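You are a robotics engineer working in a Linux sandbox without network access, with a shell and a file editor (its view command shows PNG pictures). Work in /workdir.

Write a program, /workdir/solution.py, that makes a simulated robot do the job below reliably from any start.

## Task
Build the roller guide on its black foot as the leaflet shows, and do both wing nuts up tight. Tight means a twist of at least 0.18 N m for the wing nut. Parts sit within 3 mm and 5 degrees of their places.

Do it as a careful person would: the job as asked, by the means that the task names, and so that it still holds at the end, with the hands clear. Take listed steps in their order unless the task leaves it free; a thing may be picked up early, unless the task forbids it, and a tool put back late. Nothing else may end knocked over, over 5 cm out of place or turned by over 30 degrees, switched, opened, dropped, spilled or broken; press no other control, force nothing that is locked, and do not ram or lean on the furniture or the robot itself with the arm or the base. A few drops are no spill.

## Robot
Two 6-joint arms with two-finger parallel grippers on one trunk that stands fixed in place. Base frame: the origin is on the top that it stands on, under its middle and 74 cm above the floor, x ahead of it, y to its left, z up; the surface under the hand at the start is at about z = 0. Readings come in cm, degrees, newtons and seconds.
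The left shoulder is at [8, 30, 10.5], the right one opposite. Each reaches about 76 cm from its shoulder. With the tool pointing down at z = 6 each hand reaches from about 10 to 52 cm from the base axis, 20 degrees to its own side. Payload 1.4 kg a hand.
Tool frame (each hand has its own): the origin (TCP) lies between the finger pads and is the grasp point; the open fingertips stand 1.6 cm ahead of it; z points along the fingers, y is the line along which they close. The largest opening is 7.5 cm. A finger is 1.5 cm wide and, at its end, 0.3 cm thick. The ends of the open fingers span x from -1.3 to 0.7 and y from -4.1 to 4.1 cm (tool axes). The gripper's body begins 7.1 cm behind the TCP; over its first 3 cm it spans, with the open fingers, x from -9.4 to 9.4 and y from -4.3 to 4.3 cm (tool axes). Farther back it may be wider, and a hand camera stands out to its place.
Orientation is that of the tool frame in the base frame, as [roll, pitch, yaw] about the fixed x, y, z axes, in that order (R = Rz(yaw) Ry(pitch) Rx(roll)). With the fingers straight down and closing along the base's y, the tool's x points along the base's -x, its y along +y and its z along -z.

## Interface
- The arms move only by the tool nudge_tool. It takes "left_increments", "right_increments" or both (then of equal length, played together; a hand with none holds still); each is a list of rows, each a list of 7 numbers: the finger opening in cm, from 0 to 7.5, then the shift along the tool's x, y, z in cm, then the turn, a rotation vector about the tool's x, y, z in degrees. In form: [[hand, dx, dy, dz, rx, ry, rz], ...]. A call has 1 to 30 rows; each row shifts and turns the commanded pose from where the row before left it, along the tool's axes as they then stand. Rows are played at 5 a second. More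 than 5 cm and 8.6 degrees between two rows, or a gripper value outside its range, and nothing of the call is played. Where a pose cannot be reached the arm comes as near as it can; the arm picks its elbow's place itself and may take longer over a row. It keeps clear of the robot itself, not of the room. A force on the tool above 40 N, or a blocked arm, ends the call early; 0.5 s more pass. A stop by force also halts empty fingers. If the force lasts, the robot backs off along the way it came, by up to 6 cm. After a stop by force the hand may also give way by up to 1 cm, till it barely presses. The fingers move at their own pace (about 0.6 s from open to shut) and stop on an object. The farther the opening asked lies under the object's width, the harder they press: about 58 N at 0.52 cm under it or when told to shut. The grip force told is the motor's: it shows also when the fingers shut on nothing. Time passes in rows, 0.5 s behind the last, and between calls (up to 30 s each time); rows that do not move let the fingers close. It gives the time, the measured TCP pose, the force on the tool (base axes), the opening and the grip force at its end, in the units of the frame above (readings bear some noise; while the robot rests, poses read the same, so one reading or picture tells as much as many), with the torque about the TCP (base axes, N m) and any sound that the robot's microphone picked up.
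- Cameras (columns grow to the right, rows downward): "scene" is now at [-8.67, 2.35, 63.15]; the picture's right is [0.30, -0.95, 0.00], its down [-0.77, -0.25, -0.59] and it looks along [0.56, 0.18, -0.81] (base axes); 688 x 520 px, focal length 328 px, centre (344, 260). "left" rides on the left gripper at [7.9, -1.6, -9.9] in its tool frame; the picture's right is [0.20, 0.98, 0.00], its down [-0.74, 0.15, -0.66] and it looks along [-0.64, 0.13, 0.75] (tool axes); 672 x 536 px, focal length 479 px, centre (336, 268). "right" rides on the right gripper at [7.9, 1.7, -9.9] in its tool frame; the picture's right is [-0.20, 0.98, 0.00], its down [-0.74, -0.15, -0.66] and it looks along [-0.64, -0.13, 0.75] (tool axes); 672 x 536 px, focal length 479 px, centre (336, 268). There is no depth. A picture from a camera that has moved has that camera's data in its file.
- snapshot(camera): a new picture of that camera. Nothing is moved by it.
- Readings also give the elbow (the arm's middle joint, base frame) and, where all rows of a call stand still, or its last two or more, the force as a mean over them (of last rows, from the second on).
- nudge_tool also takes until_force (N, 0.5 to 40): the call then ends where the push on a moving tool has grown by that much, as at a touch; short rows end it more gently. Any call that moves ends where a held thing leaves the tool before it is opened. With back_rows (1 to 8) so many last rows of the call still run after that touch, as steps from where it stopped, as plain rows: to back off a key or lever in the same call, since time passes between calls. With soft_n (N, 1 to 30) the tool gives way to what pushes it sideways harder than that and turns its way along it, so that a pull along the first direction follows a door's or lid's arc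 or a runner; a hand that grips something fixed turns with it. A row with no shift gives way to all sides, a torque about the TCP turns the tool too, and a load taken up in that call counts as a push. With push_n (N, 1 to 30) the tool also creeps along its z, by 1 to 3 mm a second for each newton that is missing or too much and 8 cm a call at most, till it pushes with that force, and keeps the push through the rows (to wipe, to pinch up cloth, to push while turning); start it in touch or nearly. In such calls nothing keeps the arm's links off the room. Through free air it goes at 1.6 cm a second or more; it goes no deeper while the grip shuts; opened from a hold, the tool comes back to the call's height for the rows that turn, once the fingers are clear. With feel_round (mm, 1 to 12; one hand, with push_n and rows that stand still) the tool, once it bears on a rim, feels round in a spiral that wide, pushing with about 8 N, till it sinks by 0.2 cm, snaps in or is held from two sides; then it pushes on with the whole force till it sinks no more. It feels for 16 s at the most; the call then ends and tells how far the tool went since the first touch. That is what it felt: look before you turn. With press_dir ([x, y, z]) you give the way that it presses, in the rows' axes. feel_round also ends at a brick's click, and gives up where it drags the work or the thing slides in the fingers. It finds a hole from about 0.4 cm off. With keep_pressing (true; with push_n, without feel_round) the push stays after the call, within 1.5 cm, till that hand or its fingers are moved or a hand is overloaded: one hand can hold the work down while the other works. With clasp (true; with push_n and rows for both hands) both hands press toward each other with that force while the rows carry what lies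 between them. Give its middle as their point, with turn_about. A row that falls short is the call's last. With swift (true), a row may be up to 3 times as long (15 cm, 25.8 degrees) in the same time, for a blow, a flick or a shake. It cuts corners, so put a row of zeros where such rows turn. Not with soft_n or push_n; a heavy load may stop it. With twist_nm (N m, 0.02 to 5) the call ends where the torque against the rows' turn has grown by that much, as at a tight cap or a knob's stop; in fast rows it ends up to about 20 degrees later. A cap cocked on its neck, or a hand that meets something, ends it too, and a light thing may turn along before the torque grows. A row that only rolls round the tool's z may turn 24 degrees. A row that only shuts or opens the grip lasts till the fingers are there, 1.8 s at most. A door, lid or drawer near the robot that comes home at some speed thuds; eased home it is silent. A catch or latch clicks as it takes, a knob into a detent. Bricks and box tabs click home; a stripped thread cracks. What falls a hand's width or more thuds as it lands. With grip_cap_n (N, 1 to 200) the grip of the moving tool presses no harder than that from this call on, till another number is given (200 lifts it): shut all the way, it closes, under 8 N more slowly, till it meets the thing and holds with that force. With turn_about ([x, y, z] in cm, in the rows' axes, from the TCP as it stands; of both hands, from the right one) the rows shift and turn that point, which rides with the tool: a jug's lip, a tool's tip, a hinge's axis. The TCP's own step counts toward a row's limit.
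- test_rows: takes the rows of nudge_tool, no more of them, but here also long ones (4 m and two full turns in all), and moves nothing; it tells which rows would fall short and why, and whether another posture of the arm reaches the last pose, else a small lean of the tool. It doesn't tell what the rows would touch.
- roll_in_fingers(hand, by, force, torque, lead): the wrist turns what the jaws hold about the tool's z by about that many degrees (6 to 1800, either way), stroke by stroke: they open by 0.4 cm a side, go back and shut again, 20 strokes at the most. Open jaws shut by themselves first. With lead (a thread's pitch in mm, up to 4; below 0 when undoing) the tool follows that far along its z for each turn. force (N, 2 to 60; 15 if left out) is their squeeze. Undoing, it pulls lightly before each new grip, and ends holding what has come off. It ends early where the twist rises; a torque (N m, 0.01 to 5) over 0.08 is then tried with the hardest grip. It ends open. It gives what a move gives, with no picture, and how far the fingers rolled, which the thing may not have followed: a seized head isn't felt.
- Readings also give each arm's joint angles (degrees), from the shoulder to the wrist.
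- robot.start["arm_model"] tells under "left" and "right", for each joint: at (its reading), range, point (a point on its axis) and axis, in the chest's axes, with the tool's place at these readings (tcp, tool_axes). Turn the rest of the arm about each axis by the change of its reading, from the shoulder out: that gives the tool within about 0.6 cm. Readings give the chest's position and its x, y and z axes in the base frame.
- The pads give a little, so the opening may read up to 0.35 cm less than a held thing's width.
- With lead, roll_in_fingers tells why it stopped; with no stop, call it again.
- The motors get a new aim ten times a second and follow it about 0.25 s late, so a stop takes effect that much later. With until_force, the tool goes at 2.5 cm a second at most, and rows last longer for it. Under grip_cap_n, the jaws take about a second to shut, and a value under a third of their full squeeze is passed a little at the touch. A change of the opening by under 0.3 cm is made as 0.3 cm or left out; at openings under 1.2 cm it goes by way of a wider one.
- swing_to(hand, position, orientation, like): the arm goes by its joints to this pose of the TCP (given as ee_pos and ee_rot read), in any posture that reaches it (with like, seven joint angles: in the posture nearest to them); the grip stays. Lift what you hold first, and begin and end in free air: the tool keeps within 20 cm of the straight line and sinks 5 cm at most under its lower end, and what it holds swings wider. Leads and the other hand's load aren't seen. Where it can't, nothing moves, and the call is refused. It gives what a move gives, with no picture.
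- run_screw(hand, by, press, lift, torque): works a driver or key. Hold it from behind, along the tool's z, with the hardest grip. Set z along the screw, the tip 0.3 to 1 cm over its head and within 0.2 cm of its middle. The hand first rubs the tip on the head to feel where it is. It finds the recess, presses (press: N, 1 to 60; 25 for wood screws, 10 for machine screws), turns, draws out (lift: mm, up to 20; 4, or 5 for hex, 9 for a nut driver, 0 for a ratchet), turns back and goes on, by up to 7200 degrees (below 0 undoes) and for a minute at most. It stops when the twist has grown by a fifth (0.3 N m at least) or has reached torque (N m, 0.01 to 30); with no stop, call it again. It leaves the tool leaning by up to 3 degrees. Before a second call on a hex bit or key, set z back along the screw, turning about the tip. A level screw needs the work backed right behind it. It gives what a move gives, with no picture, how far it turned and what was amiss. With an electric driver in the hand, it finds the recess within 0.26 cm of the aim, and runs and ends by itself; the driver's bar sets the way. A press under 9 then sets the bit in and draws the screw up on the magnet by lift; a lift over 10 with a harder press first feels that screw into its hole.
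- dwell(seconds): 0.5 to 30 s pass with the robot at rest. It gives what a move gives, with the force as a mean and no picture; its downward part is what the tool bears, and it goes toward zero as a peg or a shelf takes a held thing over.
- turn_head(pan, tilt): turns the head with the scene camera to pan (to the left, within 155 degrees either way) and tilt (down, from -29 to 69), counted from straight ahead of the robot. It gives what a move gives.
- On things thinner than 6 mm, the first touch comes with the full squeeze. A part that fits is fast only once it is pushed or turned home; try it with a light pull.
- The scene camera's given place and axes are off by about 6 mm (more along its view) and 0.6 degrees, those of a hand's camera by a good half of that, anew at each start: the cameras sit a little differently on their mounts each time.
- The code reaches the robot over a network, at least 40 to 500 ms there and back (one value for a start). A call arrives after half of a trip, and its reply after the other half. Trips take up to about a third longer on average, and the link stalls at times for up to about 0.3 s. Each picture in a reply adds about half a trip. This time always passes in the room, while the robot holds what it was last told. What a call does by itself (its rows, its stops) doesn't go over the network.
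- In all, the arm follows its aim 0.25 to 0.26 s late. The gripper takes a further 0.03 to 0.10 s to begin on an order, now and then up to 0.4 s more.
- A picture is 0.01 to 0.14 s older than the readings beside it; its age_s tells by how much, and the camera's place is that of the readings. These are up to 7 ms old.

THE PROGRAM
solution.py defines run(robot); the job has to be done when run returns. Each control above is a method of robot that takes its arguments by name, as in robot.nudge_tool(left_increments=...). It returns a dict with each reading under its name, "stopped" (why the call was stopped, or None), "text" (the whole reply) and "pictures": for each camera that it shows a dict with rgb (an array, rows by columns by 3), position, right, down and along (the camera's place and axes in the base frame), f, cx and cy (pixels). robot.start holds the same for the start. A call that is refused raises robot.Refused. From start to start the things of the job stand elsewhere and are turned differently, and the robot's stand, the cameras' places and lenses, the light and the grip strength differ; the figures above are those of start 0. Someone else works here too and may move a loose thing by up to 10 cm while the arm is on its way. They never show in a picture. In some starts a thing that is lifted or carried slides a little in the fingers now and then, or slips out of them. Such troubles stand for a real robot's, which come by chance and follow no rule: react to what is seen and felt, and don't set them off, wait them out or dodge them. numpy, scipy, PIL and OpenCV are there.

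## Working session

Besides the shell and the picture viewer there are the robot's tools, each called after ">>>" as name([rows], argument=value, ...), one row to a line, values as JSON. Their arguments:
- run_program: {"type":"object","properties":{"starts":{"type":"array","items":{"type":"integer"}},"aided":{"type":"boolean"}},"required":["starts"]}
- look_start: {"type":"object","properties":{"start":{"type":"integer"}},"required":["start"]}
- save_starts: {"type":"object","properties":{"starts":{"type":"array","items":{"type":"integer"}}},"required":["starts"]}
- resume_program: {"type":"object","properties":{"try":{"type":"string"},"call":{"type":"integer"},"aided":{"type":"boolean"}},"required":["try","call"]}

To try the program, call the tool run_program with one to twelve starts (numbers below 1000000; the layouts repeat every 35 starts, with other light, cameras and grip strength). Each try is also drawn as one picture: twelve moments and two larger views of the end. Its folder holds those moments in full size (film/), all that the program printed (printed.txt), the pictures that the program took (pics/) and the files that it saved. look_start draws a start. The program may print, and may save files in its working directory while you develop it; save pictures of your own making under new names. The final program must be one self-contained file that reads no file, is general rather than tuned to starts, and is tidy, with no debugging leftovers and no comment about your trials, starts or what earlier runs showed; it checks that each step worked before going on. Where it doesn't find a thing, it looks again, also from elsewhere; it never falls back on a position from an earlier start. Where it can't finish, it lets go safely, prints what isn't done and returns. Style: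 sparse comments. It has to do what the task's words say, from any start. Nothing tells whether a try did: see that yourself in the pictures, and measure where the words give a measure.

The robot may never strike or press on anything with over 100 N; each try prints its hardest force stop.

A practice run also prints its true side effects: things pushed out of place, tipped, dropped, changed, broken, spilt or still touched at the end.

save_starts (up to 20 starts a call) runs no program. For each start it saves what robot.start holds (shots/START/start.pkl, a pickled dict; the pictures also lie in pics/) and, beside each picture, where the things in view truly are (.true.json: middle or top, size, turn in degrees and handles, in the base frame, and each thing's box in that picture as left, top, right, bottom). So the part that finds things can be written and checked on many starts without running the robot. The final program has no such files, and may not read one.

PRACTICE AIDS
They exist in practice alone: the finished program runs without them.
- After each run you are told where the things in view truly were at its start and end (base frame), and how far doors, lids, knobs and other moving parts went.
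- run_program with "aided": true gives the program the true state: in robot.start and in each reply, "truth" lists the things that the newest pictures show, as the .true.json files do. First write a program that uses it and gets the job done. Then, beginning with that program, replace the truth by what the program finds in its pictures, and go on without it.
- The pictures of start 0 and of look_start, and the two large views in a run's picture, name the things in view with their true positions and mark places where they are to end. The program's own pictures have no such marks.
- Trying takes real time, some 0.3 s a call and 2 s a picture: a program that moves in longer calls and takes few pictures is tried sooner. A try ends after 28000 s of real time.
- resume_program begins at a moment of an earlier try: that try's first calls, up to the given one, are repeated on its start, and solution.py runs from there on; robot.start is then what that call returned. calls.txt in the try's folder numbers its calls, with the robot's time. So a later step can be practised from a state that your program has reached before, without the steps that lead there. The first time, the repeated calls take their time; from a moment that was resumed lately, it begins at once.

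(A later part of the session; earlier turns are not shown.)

```bash
cd /workdir; ls; wc -l dev/src/*.py dev/*.py
```

```text
__pycache__
dev
pics
runs
shots
solution.py
start0
v
   101 dev/src/a_base.py
   150 dev/src/b_shapes.py
   304 dev/src/c_belief.py
   101 dev/src/d_arm.py
   108 dev/src/e_motion.py
    74 dev/src/f_view.py
    75 dev/src/g_space.py
   889 dev/all.py
    73 dev/cal1.py
    26 dev/cal2.py
    36 dev/cal3.py
    13 dev/cal4.py
    37 dev/cal5.py
    23 dev/col.py
    24 dev/exp2.py
    34 dev/exp3.py
    40 dev/exp4.py
    11 dev/explib.py
    50 dev/harness.py
    35 dev/kin.py
    69 dev/lab.py
    31 dev/lib.py
    12 dev/lst.py
    14 dev/mont.py
    19 dev/t1.py
    32 dev/t10.py
    26 dev/t2.py
    28 dev/t3.py
    18 dev/t4.py
    24 dev/t5.py
    16 dev/t6.py
    63 dev/t7.py
     7 dev/t8.py
     7 dev/t9.py
    39 dev/vis0.py
    81 dev/x1.py
    21 dev/x2.py
    18 dev/x3.py
    23 dev/x4.py
  2752 total
```

```bash
cd /workdir; cat dev/src/a_base.py dev/src/b_shapes.py
```

```text
"""Builds the roller guide on its foot and tightens both wing nuts.

Lengths are in cm and angles in radians. Poses are 4 x 4 matrices in the base frame. One Kalman
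filter holds the arms' kinematic errors, the hand cameras' mounts and the pose of every thing; it
is fed by fitting the things' outlines to the hand cameras' pictures.
"""
import itertools

import cv2
import numpy as np
from scipy.spatial import ConvexHull
from scipy.spatial.transform import Rotation

DEG = np.pi / 180
X, Y, Z = np.eye(3)


class Setback(Exception):
    """A step did not work and may be tried again."""


# ---------------------------------------------------------------- poses

def turn(vector):
    vector = np.asarray(vector, float)
    return Rotation.from_rotvec(vector.reshape(-1, 3)).as_matrix().reshape(vector.shape + (3,))


def turn_vector(R):
    return Rotation.from_matrix(R.reshape(-1, 3, 3)).as_rotvec().reshape(R.shape[:-1])


def frame(place=(0, 0, 0), R=np.eye(3)):
    place = np.asarray(place, float)
    T = np.zeros(np.broadcast_shapes(place.shape[:-1], R.shape[:-2]) + (4, 4))
    T[..., :3, :3], T[..., :3, 3], T[..., 3, 3] = R, place, 1
    return T


def hinge(axis, angle):
    """Pose that turns about coordinate axis 0, 1 or 2."""
    i, j = (axis + 1) % 3, (axis + 2) % 3
    T = np.zeros(np.shape(angle) + (4, 4)) + np.eye(4)
    T[..., i, i] = T[..., j, j] = np.cos(angle)
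    T[..., j, i], T[..., i, j] = np.sin(angle), -np.sin(angle)
    return T


def inverse(T):
    R = np.swapaxes(T[..., :3, :3], -1, -2)
    return frame(-(R @ T[..., :3, 3:])[..., 0], R)


def small(d):
    """Pose of a six-vector: shift, then rotation vector."""
    return frame(d[..., :3], turn(d[..., 3:]))


def gap(A, B):
    """The six-vector d with A = B @ small(d)."""
    D = inverse(B) @ A
    return np.concatenate([D[..., :3, 3], turn_vector(D[..., :3, :3])], -1)


def apply(T, points):
    return points @ np.swapaxes(T[..., :3, :3], -1, -2) + T[..., None, :3, 3]


def standing(x, y, z=0.0, yaw=0.0):
    return frame((x, y, z)) @ hinge(2, yaw)


def raised(T, height):
    return frame(np.multiply.outer(height, Z)) @ T


def heading(T):
    return np.arctan2(T[..., 1, 0], T[..., 0, 0])


def lean(T):
    return np.arccos(np.clip(T[..., 2, 2], -1, 1))


def pointing(yaw, pitch):
    """Tool orientation with level jaws, the fingers swung from straight down toward yaw."""
    return hinge(2, yaw) @ hinge(1, np.pi - np.asarray(pitch))


def wrap(angle, period=2 * np.pi):
    return (angle + period / 2) % period - period / 2


def norm(v):
    return np.linalg.norm(v, axis=-1)


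def unit(v):
    return v / np.maximum(norm(v), 1e-9)[..., None]


# ---------------------------------------------------------------- shapes

class Solid:
    """A convex solid."""

    def __init__(self, *corners):
        self.corners = np.vstack(corners).astype(float)
        self.hull = ConvexHull(self.corners)
        self.planes = np.unique(self.hull.equations.round(5), axis=0)

    def distance(self, points):
        return (points @ self.planes[:, :3].T + self.planes[:, 3]).max(-1)

    def hides(self, points, eye, grow=-0.04):
        """Whether the solid lies between the eye and each point."""
        at_eye = self.planes[:, :3] @ eye + self.planes[:, 3] - grow
        rate = (points - eye) @ self.planes[:, :3].T
        crossing = -at_eye / np.where(np.abs(rate) < 1e-9, 1e-9, rate)
        enter = np.where(rate < 0, crossing, 0).max(1)
        return enter < np.where(rate >= 0, crossing, 1).min(1).clip(max=1)

    def edges(self):
        """Each edge as its two ends and the normals of its two faces."""
        hull = self.hull
        for face, others in enumerate(hull.neighbors):
            for k, other in enumerate(others):
                normals = hull.equations[[face, other], :3]
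                if other > face and normals[0] @ normals[1] < 0.9999:
                    yield (*self.corners[np.delete(hull.simplices[face], k)], *normals)

    def skin(self, spacing):
        """Points spread over the surface."""
        points = []
        for a, b, c in self.corners[self.hull.simplices]:
            n = int(max(norm(b - a), norm(c - a), norm(c - b)) / spacing * 1.5) + 1
            u, v = np.array([(i, j) for i in range(n + 1) for j in range(n + 1 - i)]).T / n
            points.append(a + np.outer(u, b - a) + np.outer(v, c - a))
        points = np.vstack(points)
        return points[np.unique((points / spacing).round(), axis=0, return_index=True)[1]]


def circle(radius, z, x=0.0, y=0.0, sides=32):
    a = np.arange(sides) * 2 * np.pi / sides
    return np.c_[x + radius * np.cos(a), y + radius * np.sin(a), np.full(sides, z)]


def rod(radius, low, high, x=0.0, y=0.0, chamfer=0.0, sides=32):
    rings = [(radius, low + chamfer), (radius, high - chamfer)]
    if chamfer:
        rings += [(radius - chamfer, low), (radius - chamfer, high)]
    return Solid(*(circle(r, z, x, y, sides) for r, z in rings))


def slab(length, width, low, high, corner=0.3):
    ring = circle(corner, 0, sides=16) @ turn(np.pi / 16 * Z) / np.cos(np.pi / 16)
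    ring += np.sign(ring) * (length / 2 - corner, width / 2 - corner, 0)
    return Solid(ring + low * Z, ring + high * Z)


def box(xs, ys, zs):
    return Solid(list(itertools.product(xs, ys, zs)))


class Shape:
    """Convex solids plus the rims of holes, each rim as (circle, 1 if it faces up else -1)."""

    def __init__(self, solids, rims=(), step=0.25, spacing=0.4):
        self.solids = solids
        self.corners = np.vstack([s.corners for s in solids])
        self.middle = (self.corners.min(0) + self.corners.max(0)) / 2
        self.radius = norm(self.corners - self.middle).max()
        self.skin = np.vstack([s.skin(spacing) for s in solids])
        pieces = [(*edge, 0) for s in solids for edge in s.edges()]
        for ring, side in rims:
            pieces += [(a, b, side * Z, unit(np.cross(b - a, Z)), 1)
                       for a, b in zip(ring, np.roll(ring, -1, 0))]
        rows = []
        for a, b, n, m, rim in pieces:
            count = int(norm(b - a) / step) + 1
            rows += [np.r_[a + (b - a) * (i + 0.5) / count, (b - a) / count, n, m, rim]
                     for i in range(count)]
        rows = np.array(rows)
        self.points, self.spans, self.left, self.right = np.split(rows[:, :12], 4, 1)
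        self.rim = rows[:, 12] > 0
        self.sharp = ((self.left * self.right).sum(1) < 0.5) & ~self.rim

    def outline(self, eye):
        """The edges seen from an eye: points, spans, outward directions and how plain they are."""
        sight = unit(eye - self.points)
        left, right = (sight * self.left).sum(1), (sight * self.right).sum(1)
        border = (left * right < 0) & ~self.rim
        shown = border | (self.sharp & (left > 0) & (right > 0)) | (self.rim & (left > 0.2))
        for solid in self.solids:
            shown[shown] = ~solid.hides(self.points[shown], eye)
        outward = np.where(self.rim[:, None], -self.right, self.left + self.right)
        plain = np.where(border | self.rim, 1.0, 0.4)
        return self.points[shown], self.spans[shown], outward[shown], plain[shown]


def tube(radius, height, bore, chamfer):
    return Shape([rod(radius, 0, height, chamfer=chamfer, sides=40)],
                 [(circle(bore, height - chamfer / 2), 1), (circle(bore, chamfer / 2), -1)])


def wing(side):
    profile = [(0.45, 0.1), (0.45, 0.85), (1.2, 1.65), (1.45, 1.7), (1.6, 1.45), (1.25, 0.65)]
    return Solid([(side * x, y, z) for x, z in profile for y in (-0.14, 0.14)])


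def finger(side, opening):
    """A finger's solids, from sections: z, the back and front x, the inner y and the outer ones."""
    sections = [(1.45, -0.48, 0.57, 0.01, 0.25, 0.28), (0.55, -1.38, 0.57, 0.01, 0.05, 0.45),
                (-1.25, -2.95, 0.58, 0.09, 0.1, 0.76), (-4.68, -5.83, 0.59, 0.3, 1.2, 2.19),
                (-5.6, -8.8, 0.6, 0.3, 2.7, 2.6), (-7.1, -8.8, 0.6, 0.3, 2.7, 2.6)]
    rings = [[(x, side * (opening / 2 + y), z) for x, y in
              ((back, inner), (front, inner), (back, outer_back), (front, outer_front))]
             for z, back, front, inner, outer_back, outer_front in sections]
    return [Solid(a, b) for a, b in zip(rings, rings[1:])]


OPEN = 7.5
FOOT_TOP, STUD_TOP = 1.6, 6.7
SOCKETS, STUDS = (-3.6, 0.0, 3.6), (-6.3, 6.3)
STAND_HOLES, BOARD_PEGS, TRAY_PEGS = (-4.5, 0.0, 4.5), (-5.0, 0.0, 5.0), (-2.5, 2.5)

SHAPES = {
    "foot": Shape(
        [slab(18, 8, 0, FOOT_TOP, 0.5)]
        + [rod(0.3, FOOT_TOP - 0.2, STUD_TOP, x, chamfer=0.1, sides=20) for x in STUDS],
        [(circle(r, FOOT_TOP, x, sides=24), 1) for x in SOCKETS for r in (0.44, 0.75)]
        + [(circle(0.35, FOOT_TOP, x, y, 12), 1) for x in (-7.9, 7.9) for y in (-2.9, 2.9)], 0.4),
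    "axle": Shape([rod(0.4, 0, 5.4, chamfer=0.12)]),
    "washer": tube(1.2, 0.3, 0.43, 0.03),
    "bush": tube(0.7, 2.8, 0.43, 0.08),
    "roller": tube(1.6, 2.6, 0.73, 0.06),
    "spacer": tube(0.65, 3.2, 0.33, 0.05),
    "rail": Shape(
        [slab(14.8, 3.8, 0, 0.3), slab(14.4, 3.0, 0.1, 1.2, 0.6)],
        [(circle(0.45, 1.2, x, sides=20), 1) for x in SOCKETS]
        + [(circle(0.35, 1.2, x, sides=20), 1) for x in STUDS], 0.4),
    "nut": Shape([Solid(circle(0.7, 0), circle(0.55, 0.9)), wing(1), wing(-1)],
                 [(circle(0.3, 0.9, sides=20), 1)], 0.15, 0.3),
    "stand": Shape([slab(14, 4.4, 0, 2.2, 0.4)], step=0.5, spacing=0.7),
    "board": Shape([slab(15, 12, 0, 0.8)] + [rod(0.75, 0.6, 1.7, x, -3, sides=16) for x in BOARD_PEGS]
                   + [rod(0.28, 0.6, 1.8, x, 3, sides=12) for x in BOARD_PEGS], step=0.5, spacing=0.7),
    "tray": Shape([slab(10, 4.4, 0, 0.8)] + [rod(0.22, 0.6, 1.8, x, sides=12) for x in TRAY_PEGS],
                  step=0.5, spacing=0.7),
    "jaws": Shape(finger(-1, OPEN)[:3] + finger(1, OPEN)[:3], step=0.1),
}
FINGERS = {side: finger(side, 0) for side in (-1, 1)}
```

```bash
cd /workdir; cat dev/src/c_belief.py
```

```text
# ---------------------------------------------------------------- estimation

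class Belief:
    """Mean and covariance of all that is estimated."""

    def __init__(self):
        self.mean, self.cov = np.zeros(0), np.zeros((0, 0))

    def add(self, sigmas):
        n = len(self.mean)
        self.mean = np.pad(self.mean, (0, len(sigmas)))
        self.cov = np.pad(self.cov, (0, len(sigmas)))
        part = slice(n, len(self.mean))
        self.loosen(part, sigmas)
        return part

    def loosen(self, part, sigmas):
        self.cov[part, part] += np.diag(np.square(sigmas))

    def fade(self, part, kept, sigmas):
        """Keep a share of a part and make up the rest with fresh noise."""
        kept = np.ones(len(sigmas)) * kept
        self.mean[part] *= kept
        self.cov[part] *= kept[:, None]
        self.cov[:, part] *= kept
        self.loosen(part, np.sqrt(1 - kept ** 2) * sigmas)

    def linearised(self, pose_of):
        """A pose that depends on the state, and its derivative."""
        n = len(self.mean)
        poses = pose_of(self.mean + np.vstack([np.zeros(n), 1e-5 * np.eye(n)]))
        return poses[0], gap(poses[1:], poses[0]).T / 1e-5

    def spread(self, pose_of):
        pose, H = self.linearised(pose_of)
        return pose, H @ self.cov @ H.T

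    def update(self, pose_of, fit):
        prior = self.mean
        for _ in range(3):
            pose, H = self.linearised(pose_of)
            PH = self.cov @ H.T
            gain = PH @ np.linalg.inv(np.eye(6) + fit.information @ H @ PH)
            miss = H @ (self.mean - prior) - gap(pose, fit.pose)
            self.mean = prior + gain @ (fit.pull + fit.information @ miss)
        self.cov = self.cov - gain @ fit.information @ PH.T
        self.cov = (self.cov + self.cov.T) / 2

    def redefine(self, part, pose_of):
        """Let a part stand for the error of another pose; gives that pose."""
        pose, H = self.linearised(pose_of)
        G = np.eye(len(self.mean))
        G[part] = H
        self.cov = G @ self.cov @ G.T
        self.mean[part] = 0
        return pose


class Body:
    """A thing with its pose in the frame of its holder: the table (None), an arm or another thing."""

    def __init__(self, belief, kind, pose, sigmas, holder=None):
        self.belief, self.kind = belief, kind
        self.part = belief.add(sigmas)
        self.origin, self.holder = pose, holder

    @property
    def shape(self):
        return SHAPES[self.kind]

    def local(self, state=None):
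        state = self.belief.mean if state is None else state
        return self.origin @ small(state[..., self.part])

    def pose(self, state=None):
        return self.holder.pose(state) @ self.local(state) if self.holder else self.local(state)

    def middle(self):
        return apply(self.pose(), self.shape.middle[None])[0]

    def hand_to(self, holder):
        self.origin = self.belief.redefine(self.part, lambda state: inverse(holder.pose(state)) @ self.pose(state)
                                           if holder else self.pose(state))
        self.holder = holder

    def reset(self, pose, sigmas, holder=None):
        self.origin, self.holder = pose, holder
        self.belief.fade(self.part, 0, np.asarray(sigmas, float))

    def loosen(self, sigmas):
        self.belief.loosen(self.part, sigmas)


def slack(across, up=0.01, tilt=0.1, yaw=0.0):
    """Uncertainty of a standing thing, with the angles in degrees."""
    return np.array([across, across, up, tilt * DEG, tilt * DEG, yaw * DEG])


# ---------------------------------------------------------------- pictures

SEARCH_TOLERANCES = (7.0, 3.5, 1.8)


def sample(image, pixels):
    flat = np.asarray(pixels, np.float32).reshape(len(pixels), -1, 2)
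    values = cv2.remap(image, flat, None, cv2.INTER_LINEAR, borderMode=cv2.BORDER_REPLICATE)
    return values.reshape(pixels.shape[:-1] + image.shape[2:])


class Picture:
    def __init__(self, data):
        axes = np.array([data["right"], data["down"], data["along"]]).T
        self.pose = frame(data["position"], turn(turn_vector(axes)))
        self.focal, self.centre = data["f"], np.array([data["cx"], data["cy"]]) - 0.5
        self.rgb = np.asarray(data["rgb"], np.float32)[..., :3]
        self.size = np.array(self.rgb.shape[1::-1])
        smooth = cv2.GaussianBlur(self.rgb, (0, 0), 0.8)
        self.slopes = [cv2.Sobel(smooth, -1, dx, 1 - dx, ksize=1, scale=0.5) for dx in (1, 0)]
        level = cv2.GaussianBlur(smooth.mean(2), (0, 0), 3)
        self.faint = 1.0 + 0.008 * level
        log = np.log(smooth + 6)
        self.colour = np.dstack([log[..., 0] - log[..., 1], log[..., 2] - log[..., 1], log[..., 1]])
        self.wood = self.wood_colour()
        self.edge_maps = {}

    def wood_colour(self):
        """Log colour (red and blue over green, and green) of the table in this light."""
        pixels = np.mgrid[:self.size[0]:4, :self.size[1]:4].reshape(2, -1).T
        colours = self.colour[pixels[:, 1], pixels[:, 0]]
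        red, blue, light = colours.T
        woody = (red - blue > 0.1) & (red < 0.22) & (blue > -0.3) & (light > 4.3)
        near = norm(self.on_plane(pixels, 0) - (25, 0, 0)) < 40
        for chosen in (woody & near, woody):
            if chosen.sum() > 300:
                return np.median(colours[chosen], 0)
        return np.array([0.08, -0.15, 5.1])

    def tint(self, name):
        """How well each pixel has a colour, from 0 to 1."""
        red, blue, light = np.moveaxis(self.colour - self.wood, -1, 0)
        margins = {"orange": lambda: np.minimum(red - 0.19, -blue - 0.05),
                   "gold": lambda: np.minimum(-blue - 0.13, 0.27 - red),
                   "blue": lambda: blue - red - 0.5,
                   "black": lambda: np.minimum(0.5 - blue + red, np.minimum(-light - 0.3, blue) / 2),
                   "grey": lambda: np.minimum(0.55 - blue + red, np.minimum(0.16 - red, blue + 0.18))}
        return np.clip(0.5 + 10 * margins[name](), 0, 1).astype(np.float32)

    def edge_map(self, tolerance):
        """Nearness to an edge, for eight directions of its normal."""
        if tolerance not in self.edge_maps:
            gx, gy = self.slopes
            xx, yy, xy = (gx * gx).sum(2), (gy * gy).sum(2), (gx * gy).sum(2)
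            strength = np.sqrt(np.hypot(xx - yy, 2 * xy)) / self.faint
            angle = np.arctan2(2 * xy, xx - yy) / 2
            u, v = np.meshgrid(*map(np.arange, self.size))
            here, step = np.dstack([u, v]), np.dstack([np.cos(angle), np.sin(angle)])
            crest = (strength > 1.2) & (strength >= np.maximum(sample(strength, here + step),
                                                               sample(strength, here - step)))
            maps = []
            for k in range(8):
                edges = crest & (np.abs(wrap(angle - k * np.pi / 8, np.pi)) < 0.3)
                maps.append(cv2.distanceTransform((~edges).astype(np.uint8), cv2.DIST_L2, 3))
            for t in SEARCH_TOLERANCES:
                near = np.exp(-np.square(np.minimum(maps, 50) / t))
                self.edge_maps[t] = near - 0.5 * near.mean(0)
        return self.edge_maps[tolerance]

    def on_plane(self, pixels, height):
        """Where rays meet a level plane, going by the camera's given pose."""
        rays = self.rays(pixels) @ self.pose[:3, :3].T
        return self.pose[:3, 3] + rays * (height - self.pose[2, 3]) / np.minimum(rays[..., 2:], -0.01)

    def project(self, points):
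        """Pixels of points in the camera's frame."""
        return self.centre + self.focal * points[..., :2] / np.maximum(points[..., 2:], 0.5)

    def rays(self, pixels):
        flat = (np.asarray(pixels) - self.centre) / self.focal
        return np.concatenate([flat, np.ones_like(flat[..., :1])], -1)

    def inside(self, pixels, margin=3):
        return np.all((pixels > margin) & (pixels < self.size - 1 - margin), -1)

    def contrast(self, pixels, normals):
        """Strength of an edge across each normal, 1 being just noticeable."""
        gx, gy = (sample(slope, pixels) for slope in self.slopes)
        nx, ny = normals[..., :1], normals[..., 1:]
        across, along = norm(gx * nx + gy * ny), norm(gy * nx - gx * ny)
        return np.maximum(across - 0.8 * along, 0) / sample(self.faint, pixels)

    def find_edges(self, pixels, normals, reach):
        """Distance along each normal to the likeliest edge, and its strength."""
        steps = np.arange(-reach - 1, reach + 1.01, 0.5)
        lines = pixels[:, None] + normals[:, None] * steps[:, None]
        side = normals[:, None, ::-1] * (1, -1)
        strength = sum(self.contrast(lines + k * side, normals[:, None]) for k in (-1, 0, 1)) / 3
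        a, b, c = strength[:, :-2], strength[:, 1:-1], strength[:, 2:]
        merit = np.sqrt(b) * np.exp(-(steps[1:-1] / reach) ** 2) * (b > a) * (b >= c)
        best = np.arange(len(pixels)), merit.argmax(1)
        a, b, c = a[best], b[best], c[best]
        distance = steps[1:-1][best[1]] + 0.25 * (a - c) / np.minimum(a - 2 * b + c, -1e-6)
        return distance.clip(-reach - 1, reach + 1), b * (merit[best] > 0)


class Outline:
    """What the camera can see of a shape at a pose in the camera's frame."""

    def __init__(self, picture, shape, pose, screens):
        self.picture = picture
        points, spans, outward, plain = shape.outline(inverse(pose)[:3, 3])
        seen = apply(pose, points)
        pixels = picture.project(seen)
        along = picture.project(apply(pose, points + 0.01 * spans)) - pixels
        weights = 100 * norm(along) * plain
        shown = picture.inside(pixels) & (seen[:, 2] > 2)
        for solid, to_solid in screens:
            shown[shown] = ~solid.hides(apply(to_solid, seen[shown]), to_solid[:3, 3], 0.03)
        self.share = weights[shown].sum() / max(weights.sum(), 1e-9)
        normals = unit(along)[:, ::-1] * (1, -1)
        out = picture.project(apply(pose, points + 0.01 * outward)) - pixels
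        normals *= np.where((normals * out).sum(1) < 0, -1, 1)[:, None]
        self.points, self.spans, self.pixels = points[shown], spans[shown], pixels[shown]
        self.normals, self.weights = normals[shown], weights[shown]
        self.length = self.weights.sum()

    def offsets(self, poses):
        moved = self.picture.project(apply(poses, self.points)) - self.pixels
        return (moved * self.normals).sum(-1)

    def agreement(self):
        distance, strength = self.picture.find_edges(self.pixels, self.normals, 2.0)
        hit = np.exp(-(distance / 1.6) ** 2) * np.clip(strength - 0.3, 0, 1)
        return hit @ self.weights / self.length


def search(picture, shape, expected, cov, tint, rng, count=4000):
    """The likeliest poses, with their merits, among those that a covariance allows."""
    outline = Outline(picture, shape, expected, [])
    if outline.length < 30:
        return []
    chosen = np.searchsorted(np.cumsum(outline.weights), (np.arange(64) + 0.5) / 64 * outline.length)
    points, spans = outline.points[chosen], outline.spans[chosen]
    inner = shape.skin[rng.integers(len(shape.skin), size=16)]
    values, vectors = np.linalg.eigh(cov)
    root = vectors * np.sqrt(values.clip(0))
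    J = outline.offsets(expected @ small(1e-3 * root.T)).T[chosen] / 1e-3
    _, motions, basis = np.linalg.svd(J / 8, full_matrices=False)
    root = root @ basis.T
    tries = 1.4 * rng.standard_normal((count, 6)) * (motions > 1)
    for tolerance in SEARCH_TOLERANCES:
        poses = expected @ small(tries @ root.T)
        pixels = picture.project(apply(poses, points))
        along = picture.project(apply(poses, points + spans)) - pixels
        bins = np.round(np.arctan2(along[..., 0], -along[..., 1]) / np.pi * 8).astype(int) % 8
        u, v = np.moveaxis(pixels.round().clip(0, picture.size - 1).astype(int), -1, 0)
        edges = np.where(picture.inside(pixels), picture.edge_map(tolerance)[bins, v, u], 0.2).mean(1)
        colour = sample(tint, picture.project(apply(poses, inner))).mean(1)
        merits = edges * (0.3 + np.minimum(colour, 0.7)) - 0.004 * (tries ** 2).sum(1)
        order = np.argsort(-merits)
        best = []
        while len(order) and len(best) < 16:
            best.append(order[0])
            order = order[norm((tries[order] - tries[order[0]]) * motions) > tolerance]
        jitter = np.minimum(0.6 * tolerance / (motions + 1e-6), 0.7) * (motions > 0.5)
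        tries = np.repeat(tries[best], count // 64, 0)
        tries += jitter * rng.standard_normal(tries.shape)
    return [(merits[i], poses[i]) for i in best[:3]]


class Fit:
    """A shape's pose in the camera's frame, drawn from a guess toward the picture's edges."""

    def __init__(self, picture, shape, expected, cov, screens, guess=None, reaches=(5, 3, 2)):
        shift = np.zeros(6) if guess is None else gap(guess, expected)
        self.pose, self.score, self.length, self.surprise = expected, 0.0, 0.0, 0.0
        steps = small(1e-4 * np.eye(6))
        for reach in reaches:
            pose = expected @ small(shift)
            outline = Outline(picture, shape, pose, screens)
            if outline.length < 30:
                return
            distance, strength = picture.find_edges(outline.pixels, outline.normals, reach)
            trust = outline.weights * np.clip(strength / 2 - 0.25, 0, 1)
            trust *= min(1 / 6, 120 / outline.length) / max(0.7, reach / 4) ** 2
            # A seventh unknown lets the whole outline swell, as blur and glare make it do.
            J = np.c_[outline.offsets(pose @ steps).T / 1e-4, np.ones(len(trust))]
            wanted = distance + J[:, :6] @ shift
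            wide = np.diag(np.full(7, 0.3 ** 2))
            wide[:6, :6] = cov
            answer = np.r_[shift, 0]
            for scale in (reach / 1.5, reach / 2.5, reach / 3.5):
                weights = trust / (1 + ((wanted - J @ answer) / scale) ** 2)
                info = J.T @ (J * weights[:, None])
                answer = wide @ np.linalg.solve(np.eye(7) + info @ wide, J.T @ (weights * wanted))
            shift = answer[:6]
        self.pose = expected @ small(shift)
        self.information = info[:6, :6] - np.outer(info[6, :6], info[6, :6]) / (info[6, 6] + 0.3 ** -2)
        self.pull = J[:, :6].T @ (weights * (wanted - J @ answer))
        self.surprise = np.sqrt(max(shift @ self.pull, 0))
        outline = Outline(picture, shape, self.pose, screens)
        self.length, self.share = outline.length, outline.share
        self.score = outline.agreement() if outline.length >= 30 else 0.0
```

```bash
cd /workdir; cat dev/src/d_arm.py dev/src/e_motion.py
```

```text
# ---------------------------------------------------------------- arms

JOINT_AXES = (2, 1, 1, 1, 0, 2)
FRICTION_LAG = np.array([0.3, 0.62, 0.65, 0.62, 0.58, 0.42]) * DEG
BACKLASH = np.array([0.07, 0.04, 0.04, 0.06, 0.06, 0.08]) * DEG
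MOUNT_ERROR = np.array([0.25, 0.25, 0.4, 0.35 * DEG, 0.35 * DEG, 0.35 * DEG])


def link_errors():
    sigmas = np.tile([0.03, 0.03, 0.03, 0.1 * DEG, 0.1 * DEG, 0.1 * DEG], (6, 1))
    sigmas[0] = 1.0, 1.0, 0.7, 0.4 * DEG, 0.4 * DEG, 0
    sigmas[range(6), np.add(JOINT_AXES, 3)] = np.array([1.0, 1.0, 1.5, 3.0, 1.5, 4.0]) * DEG
    return sigmas.ravel()


class Kinematics:
    """One arm, its joints counted from the upright stretched posture, and its estimated errors."""

    def __init__(self, start, name, belief):
        self.name, self.belief = name, belief
        model = start["arm_model"][name]
        used = [i for i, axis in enumerate(model["axis"]) if any(axis)]
        chest = np.array(start["chest position"])
        points, axes = np.array(model["point"])[used] + chest, np.array(model["axis"])[used]
        tool = frame(model["tcp"] + chest, turn(turn_vector(np.array(model["tool_axes"]).T)))
        points[4] = points[5] = points[4] + axes[4] * ((points[5] - points[4]) @ axes[4])
        self.base = points[0]
        shoulder = points[1] - points[0]
        lengths = norm(np.diff(points, axis=0))[1:]
        self.links = np.array([self.base, (norm(shoulder[:2]), 0, shoulder[2]), *np.outer(lengths, Z),
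                               -apply(inverse(tool), points[4:5])[0]])
        now = self.joints(tool)
        signs = np.sign([T[:3, k] @ axis for T, k, axis in zip(self.chain(now), JOINT_AXES, axes)])
        ends = (np.array(model["range"])[used].T - np.array(model["at"])[used]) * DEG * signs + now
        self.low, self.high = ends.min(0), ends.max(0)
        self.errors = belief.add(link_errors())
        self.sag = belief.add(np.array([0.3, 0.4, 0.3, 0.3]) * DEG)
        self.lash = belief.add(BACKLASH)
        self.mount = belief.add(MOUNT_ERROR)
        self.nominal_mount = inverse(self.read_pose(start)) @ Picture(start["pictures"][name]).pose

    def read_pose(self, reply):
        turned = Rotation.from_euler("xyz", reply[self.name + "_ee_rot"], degrees=True)
        return frame(reply[self.name + "_ee_pos"], turned.as_matrix())

    def chain(self, q, errors=None):
        """Poses of the six joints and of the tool."""
        poses, T = [], np.eye(4)
        for i, axis in enumerate(JOINT_AXES):
            T = T @ frame(self.links[i])
            if errors is not None:
                T = T @ errors[..., i, :, :]
            T = T @ hinge(axis, q[..., i])
            poses.append(T)
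        return poses + [T @ frame(self.links[6])]

    def nominal(self, q):
        return self.chain(q)[-1]

    def true(self, q, state=None):
        state = self.belief.mean if state is None else state
        upper, fore, wrist = np.moveaxis(np.cumsum(q[..., 1:4], -1), -1, 0)
        loads = np.stack([np.sin(upper) + np.sin(fore), np.sin(fore) + 0.3 * np.sin(wrist),
                          np.sin(wrist) * np.cos(q[..., 4]), np.cos(wrist) * np.sin(q[..., 4])], -1)
        bent = np.pad(state[..., self.sag] * loads, [(0, 0)] * (max(q.ndim, state.ndim) - 1) + [(1, 1)])
        errors = small(state[..., self.errors].reshape(state.shape[:-1] + (6, 6)))
        return self.chain(q + bent + state[..., self.lash], errors)[-1]

    def camera_mount(self, state=None):
        state = self.belief.mean if state is None else state
        return self.nominal_mount @ small(state[..., self.mount])

    def joints(self, T):
        """Joint angles for a nominal tool pose; the elbow is straight where it is out of reach."""
        R = T[..., :3, :3]
        wrist = T[..., :3, 3] - R @ self.links[6] - self.base
        azimuth = np.arctan2(wrist[..., 1], wrist[..., 0])
        M = hinge(2, -azimuth)[..., :3, :3] @ R
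        slope = np.arctan2(M[..., 0, 2], M[..., 2, 2]) % (2 * np.pi)
        a, b, c = self.links[2:5, 2]
        out = norm(wrist[..., :2]) - self.links[1, 0] - c * np.sin(slope)
        up = wrist[..., 2] - self.links[1, 2] - c * np.cos(slope)
        elbow = np.arccos(np.clip((out ** 2 + up ** 2 - a * a - b * b) / (2 * a * b), -1, 1))
        shoulder = np.arctan2(out, up) - np.arctan2(b * np.sin(elbow), a + b * np.cos(elbow))
        return np.stack([azimuth, shoulder, elbow, slope - shoulder - elbow,
                         np.arcsin(np.clip(-M[..., 1, 2], -1, 1)),
                         np.arctan2(M[..., 1, 0], M[..., 1, 1])], -1)

    def reach(self, T, rounds=3):
        """Joint readings at which the tool truly has this pose."""
        q = self.joints(T)
        for _ in range(rounds):
            q = self.joints(T @ inverse(self.true(q)) @ self.nominal(q))
        return q

    def room(self, q):
        """Angle left to the nearest end of a joint's range, a stretched elbow counting as one."""
        low = np.maximum(self.low, np.where(np.arange(6) == 2, 10 * DEG, -np.inf))
        return np.minimum(q - low, self.high - q).min(-1)


class Arm(Kinematics):
    """Moves one arm, keeping track of its measured joints (q) and its commanded ones (aim)."""

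    def __init__(self, robot, name, belief):
        super().__init__(robot.start, name, belief)
        self.robot, self.grip, self.load, self.aim = robot, OPEN, None, None
        self.q = self.joints(self.read_pose(robot.start))
        self.note(robot.start)

    def note(self, reply):
        before, self.q = self.q, self.joints(self.read_pose(reply))
        self.belief.fade(self.lash, np.exp(-np.abs(self.q - before) / (3 * DEG)), BACKLASH)
        self.opening = reply[self.name + "_width"]
        self.force = np.array(reply.get(self.name + "_mean force", reply[self.name + "_contact_force"]))
        self.torque = np.array(reply[self.name + "_wrist_torque"])
        self.angles, self.stopped = reply[self.name + "_joint angles"], reply["stopped"]

    def pose(self, state=None):
        return self.true(self.q, state)

    def swing(self, q):
        T = self.nominal(q)
        turned = Rotation.from_matrix(T[:3, :3]).as_euler("xyz", degrees=True)
        self.note(self.robot.swing_to(hand=self.name, position=T[:3, 3].tolist(),
                                      orientation=turned.tolist(), like=list(self.angles)))
        self.aim = None if self.stopped else q

    def relax(self):
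        """Command the present posture, so that the arm pushes on nothing."""
        if self.aim is None:
            self.swing(self.q)
        else:
            self.play([self.q])

    def play(self, aims, grip=None, **options):
        """Play a row for each aim, and more where a step is too long. False if it was stopped."""
        if self.aim is None:
            self.swing(self.q)
            self.aim = self.q if self.aim is None else self.aim
        self.grip = self.grip if grip is None else grip
        steps = [self.aim]
        for aim in aims:
            step = gap(self.nominal(aim), self.nominal(steps[-1]))
            count = int(max(norm(step[:3]) / 4.6, norm(step[3:]) / (8.2 * DEG))) + 1
            steps += list(np.linspace(steps[-1], aim, count + 1)[1:])
        poses = self.nominal(np.array(steps))
        rows = np.c_[np.full(len(steps) - 1, self.grip), gap(poses[1:], poses[:-1]) / ([1] * 3 + [DEG] * 3)]
        for chunk in np.array_split(rows, (len(rows) + 29) // 30):
            self.note(self.robot.nudge_tool(**{self.name + "_increments": chunk.tolist()}, **options))
            if self.stopped:
                self.aim = None
                return False
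        self.aim = steps[-1]
        return True

    def set_grip(self, grip, **options):
        return self.play([self.q if self.aim is None else self.aim], grip, **options)

    def lead(self, path):
        """The aims that make the joints run along a path in spite of their friction."""
        earlier = np.vstack([self.q] * 3 + [path])[:len(path)]
        return path + FRICTION_LAG * np.tanh((path - earlier) / (0.2 * DEG))

    def paced(self, path, pace):
        """A path cut into rows of at most so many cm, easing in and out."""
        poses = self.nominal(np.vstack([self.q, path]))
        steps = gap(poses[1:], poses[:-1])
        times = np.r_[0, np.cumsum(np.maximum(norm(steps[:, :3]) / pace, norm(steps[:, 3:]) / (7 * DEG)) + 1e-9)]
        speeds = np.ones(int(times[-1]) + 3)
        speeds[[0, -2, -1]] = 0.5, 0.6, 0.25
        marks = np.cumsum(speeds) / speeds.sum() * times[-1]
        return np.stack([np.interp(marks, times, joint) for joint in np.vstack([self.q, path]).T], 1)

    def follow(self, path, pace=3.5, **options):
        return self.play(self.lead(self.paced(path, pace)), **options)

    def line(self, *poses):
        """The joint path that takes the tool straight from pose to pose."""
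        points = []
        for a, b in zip((self.pose(), *poses), poses):
            points.append(a @ small(np.outer(np.linspace(0, 1, 9)[1:], gap(b, a))))
        return self.reach(np.concatenate(points))

    def rates(self, point):
        """How a point of the tool moves with each joint."""
        places = apply(self.true(self.q + np.vstack([np.zeros(6), 1e-4 * np.eye(6)])), point[None])[:, 0]
        return places[0], (places[1:] - places[0]).T / 1e-4

    def aim_at(self, point, goal, tolerance):
        """Work the wrist till the shoulder alone would bring a point of the tool down on the goal."""
        for attempt in range(8):
            place, rates = self.rates(point)
            rates, miss = (v - np.multiply.outer(rates[:, 1], v[2]) / rates[2, 1] for v in (rates, goal - place))
            if norm(miss) < tolerance * (1 + attempt / 8):
                break
            step = np.zeros(6)
            step[3:5] = np.linalg.solve(rates[:2, 3:5], miss[:2])
            step[np.abs(step) * norm(rates.T) < 0.6 * tolerance] = 0
            run_up, lead = np.sign(step) * DEG, np.sign(step) * FRICTION_LAG
            there = self.q + step
            self.play([there - run_up - lead] * 2 + [there - share * run_up + lead for share in (0.6, 0.3, 0.1, 0)])
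        return norm(miss), attempt

    def sink(self, point, depth):
        """The path that lowers a point of the tool with the shoulder alone."""
        return self.q + np.outer((0.5, 1), np.eye(6)[1]) * -depth / self.rates(point)[1][2, 1]
```

```bash
cd /workdir; cat dev/src/f_view.py dev/src/g_space.py
```

```text
# ---------------------------------------------------------------- seeing

TINTS = {"foot": "black", "axle": "grey", "washer": "gold", "bush": "orange", "roller": "orange",
         "spacer": "grey", "rail": "grey", "nut": "grey", "stand": "blue", "board": "blue", "tray": "blue",
         "jaws": "black"}
PLATE = box((-9.6, 1.0), (-6.8, 6.8), (-9.3, -6.6))


class View(Picture):
    """A hand camera's picture, with the arm's posture."""

    def __init__(self, data, arm, opening):
        super().__init__(data)
        self.arm, self.opening = arm, opening
        self.q = arm.joints(self.pose @ inverse(arm.nominal_mount))

    def camera(self, state=None):
        return self.arm.true(self.q, state) @ self.arm.camera_mount(state)

    def relative(self, body):
        """The body's pose in the camera's frame, as a function of the state."""
        if body.holder is self.arm:
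            return lambda state: inverse(self.arm.camera_mount(state)) @ body.local(state)
        return lambda state: inverse(self.camera(state)) @ body.pose(state)

    def jaw(self, side, state=None):
        return inverse(self.arm.camera_mount(state)) @ frame(side * self.opening / 2 * Y)

    def screens(self, body, bodies):
        """The solids that may hide a body, each with the camera's pose in its frame."""
        if body.kind == "jaws":
            return []
        screens = [(PLATE, self.arm.camera_mount())]
        for side in (-1, 1):
            screens += [(solid, inverse(self.jaw(side))) for solid in FINGERS[side]]
        state = self.arm.belief.mean
        middle = apply(self.relative(body)(state), body.shape.middle[None])[0]
        to_camera = inverse(self.camera())
        for other in bodies:
            if other is not body:
                pose = self.relative(other)(state) if other.holder is self.arm else to_camera @ other.pose()
                centre = apply(pose, other.shape.middle[None])[0]
                nearest = middle * np.clip(centre @ middle / (middle @ middle), 0, 1)
                if norm(centre - nearest) < body.shape.radius + other.shape.radius:
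                    screens += [(solid, inverse(pose)) for solid in other.shape.solids]
        return screens

    def measure(self, body, bodies):
        """The best fit of a body around its expected pose."""
        expected, cov = body.belief.spread(self.relative(body))
        screens = self.screens(body, bodies)
        outline = Outline(self, body.shape, expected, [])
        guesses = [expected]
        if outline.length > 30:
            J = outline.offsets(expected @ small(1e-4 * np.eye(6))).T / 1e-4
            if np.average(((J @ cov) * J).sum(1), weights=outline.weights) > 2.0 ** 2:
                guesses += self.candidates(body, expected, cov)
        fits = [Fit(self, body.shape, expected, cov, screens, guess) for guess in guesses]
        return max(fits, key=lambda fit: fit.score * min(1, fit.length / 150) - 0.004 * fit.surprise ** 2)

    def candidates(self, body, expected, cov):
        rng, tint = np.random.default_rng(0), self.tint(TINTS[body.kind])
        yaws, count = [0.0], 4000
        if cov[5, 5] > (25 * DEG) ** 2:
            yaws, count = np.arange(-90, 90, 15) * DEG, 1500
            narrow = np.diag([1, 1, 1, 1, 1, 6 * DEG / np.sqrt(cov[5, 5])])
            cov = narrow @ cov @ narrow
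        found = []
        for yaw in yaws:
            back = np.kron(np.eye(2), turn(-yaw * Z))
            found += search(self, body.shape, expected @ hinge(2, yaw), back @ cov @ back.T, tint, rng, count)
        return [pose for _, pose in sorted(found, key=lambda entry: -entry[0])[:4]]


# ---------------------------------------------------------------- room to move

HAND = [box((-10.0, 1.2), (-5.2, 5.2), (-12.5, -6.7)), rod(3.6, -20, -9, -4.45, sides=12)]
CAMERA = Solid(list(itertools.product((-1.9, 1.9), (-1.9, 1.9), (-3.0, 0.4))))
STALK = box((0, 7.9), (-2.8, 2.8), (-13.5, -10.0))
PAD = np.array([0.05, 0, 1.2])


def hand_corners(arm, opening):
    fingers = [solid.corners + side * opening / 2 * Y for side in FINGERS for solid in FINGERS[side]]
    tips = [(0, side * opening / 2, 1.6) for side in FINGERS]
    return np.vstack(fingers + tips + [solid.corners for solid in HAND] + [apply(arm.nominal_mount, CAMERA.corners)])


def limbs(arm, q):
    """Middles of balls, 5 cm in radius, that cover the upper arm and then the forearm and wrist."""
    chain = arm.chain(q)
    shoulder, elbow, wrist, knuckle = (T[..., None, :3, 3] for T in chain[1:5])
    shares = np.linspace(0, 1, 7)[:, None]
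    return np.concatenate([shoulder + shares * (elbow - shoulder), elbow + shares * (wrist - elbow), knuckle,
                           apply(chain[4], -6 * X[None])], -2)


def hand_distance(arm, points, opening):
    """Distance from the hand to points in the tool's frame."""
    mirrored = points.copy()
    mirrored[..., 1] = np.abs(points[..., 1]) - opening / 2
    return np.min([solid.distance(mirrored) for solid in FINGERS[1]]
                  + [solid.distance(points) for solid in HAND + [STALK]]
                  + [CAMERA.distance(apply(inverse(arm.nominal_mount), points))], 0)


def clearance(arm, q, opening, obstacles):
    """For each posture, the least gap between the arm and the table, itself or the obstacles' points."""
    tools, balls = arm.true(q), limbs(arm, q)
    gaps = apply(tools, hand_corners(arm, opening))[..., 2].min(1)
    gaps = np.minimum(gaps, hand_distance(arm, apply(inverse(tools), balls[:, :5]), opening).min(1) - 4)
    tall = obstacles[obstacles[:, 2] > 8]
    for k, tool in enumerate(tools):
        points = apply(inverse(tool), obstacles)
        points = points[norm(points - (-2, 0, -9)) < 17]
        gaps[k] = hand_distance(arm, points, opening).min(initial=gaps[k])
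        gaps[k] = (norm(tall[:, None] - balls[k, 4:]) - 5).min(initial=gaps[k])
    return gaps


def route(arm, goal, opening, obstacles, height=8.0):
    """A joint path to a posture that rises over all that stands on the table."""
    t = np.linspace(0, 1, 41)[1:, None]
    across = np.clip((t - 0.15) / 0.7, 0, 1)
    bump = np.sin(np.pi / 2 * np.clip(np.minimum(t, 1 - t) / 0.25, 0, 1))
    straight = arm.q + (goal - arm.q) * across ** 2 * (3 - 2 * across)
    corners = hand_corners(arm, opening)
    if arm.load:
        corners = np.vstack([corners, apply(arm.load.local(), arm.load.shape.corners)])
    ends = np.array([arm.q, goal])
    places, room = arm.true(ends)[:, :2, 3], clearance(arm, ends, opening, obstacles)
    best, best_margin = straight, -np.inf
    detours = itertools.product((0, 4, 8, 13, 20, 30, 45), (0, 20, 45))
    for lift, fold in sorted(detours, key=lambda detour: detour[0] + 1.2 * detour[1]):
        path = straight + bump * DEG * np.array([0, -lift - 0.8 * fold, fold, -0.5 * fold, 0, 0])
        path = path.clip(np.minimum(arm.low + DEG, ends.min(0)), np.maximum(arm.high - DEG, ends.max(0)))
        tools = arm.true(path)
        away = norm(tools[:, None, :2, 3] - places)
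        margin = (apply(tools, corners)[..., 2].min(1) - np.minimum(height, 2.5 * away.min(1))).min()
        if margin > best_margin:
            wanted = np.minimum(1.5, (room - 0.3 + 0.2 * away).min(1))
            margin = min(margin, (clearance(arm, path[::2], opening, obstacles) - wanted[::2]).min())
        if margin > best_margin:
            best, best_margin = path, margin
        if margin >= 0:
            break
    return best, best_margin
```

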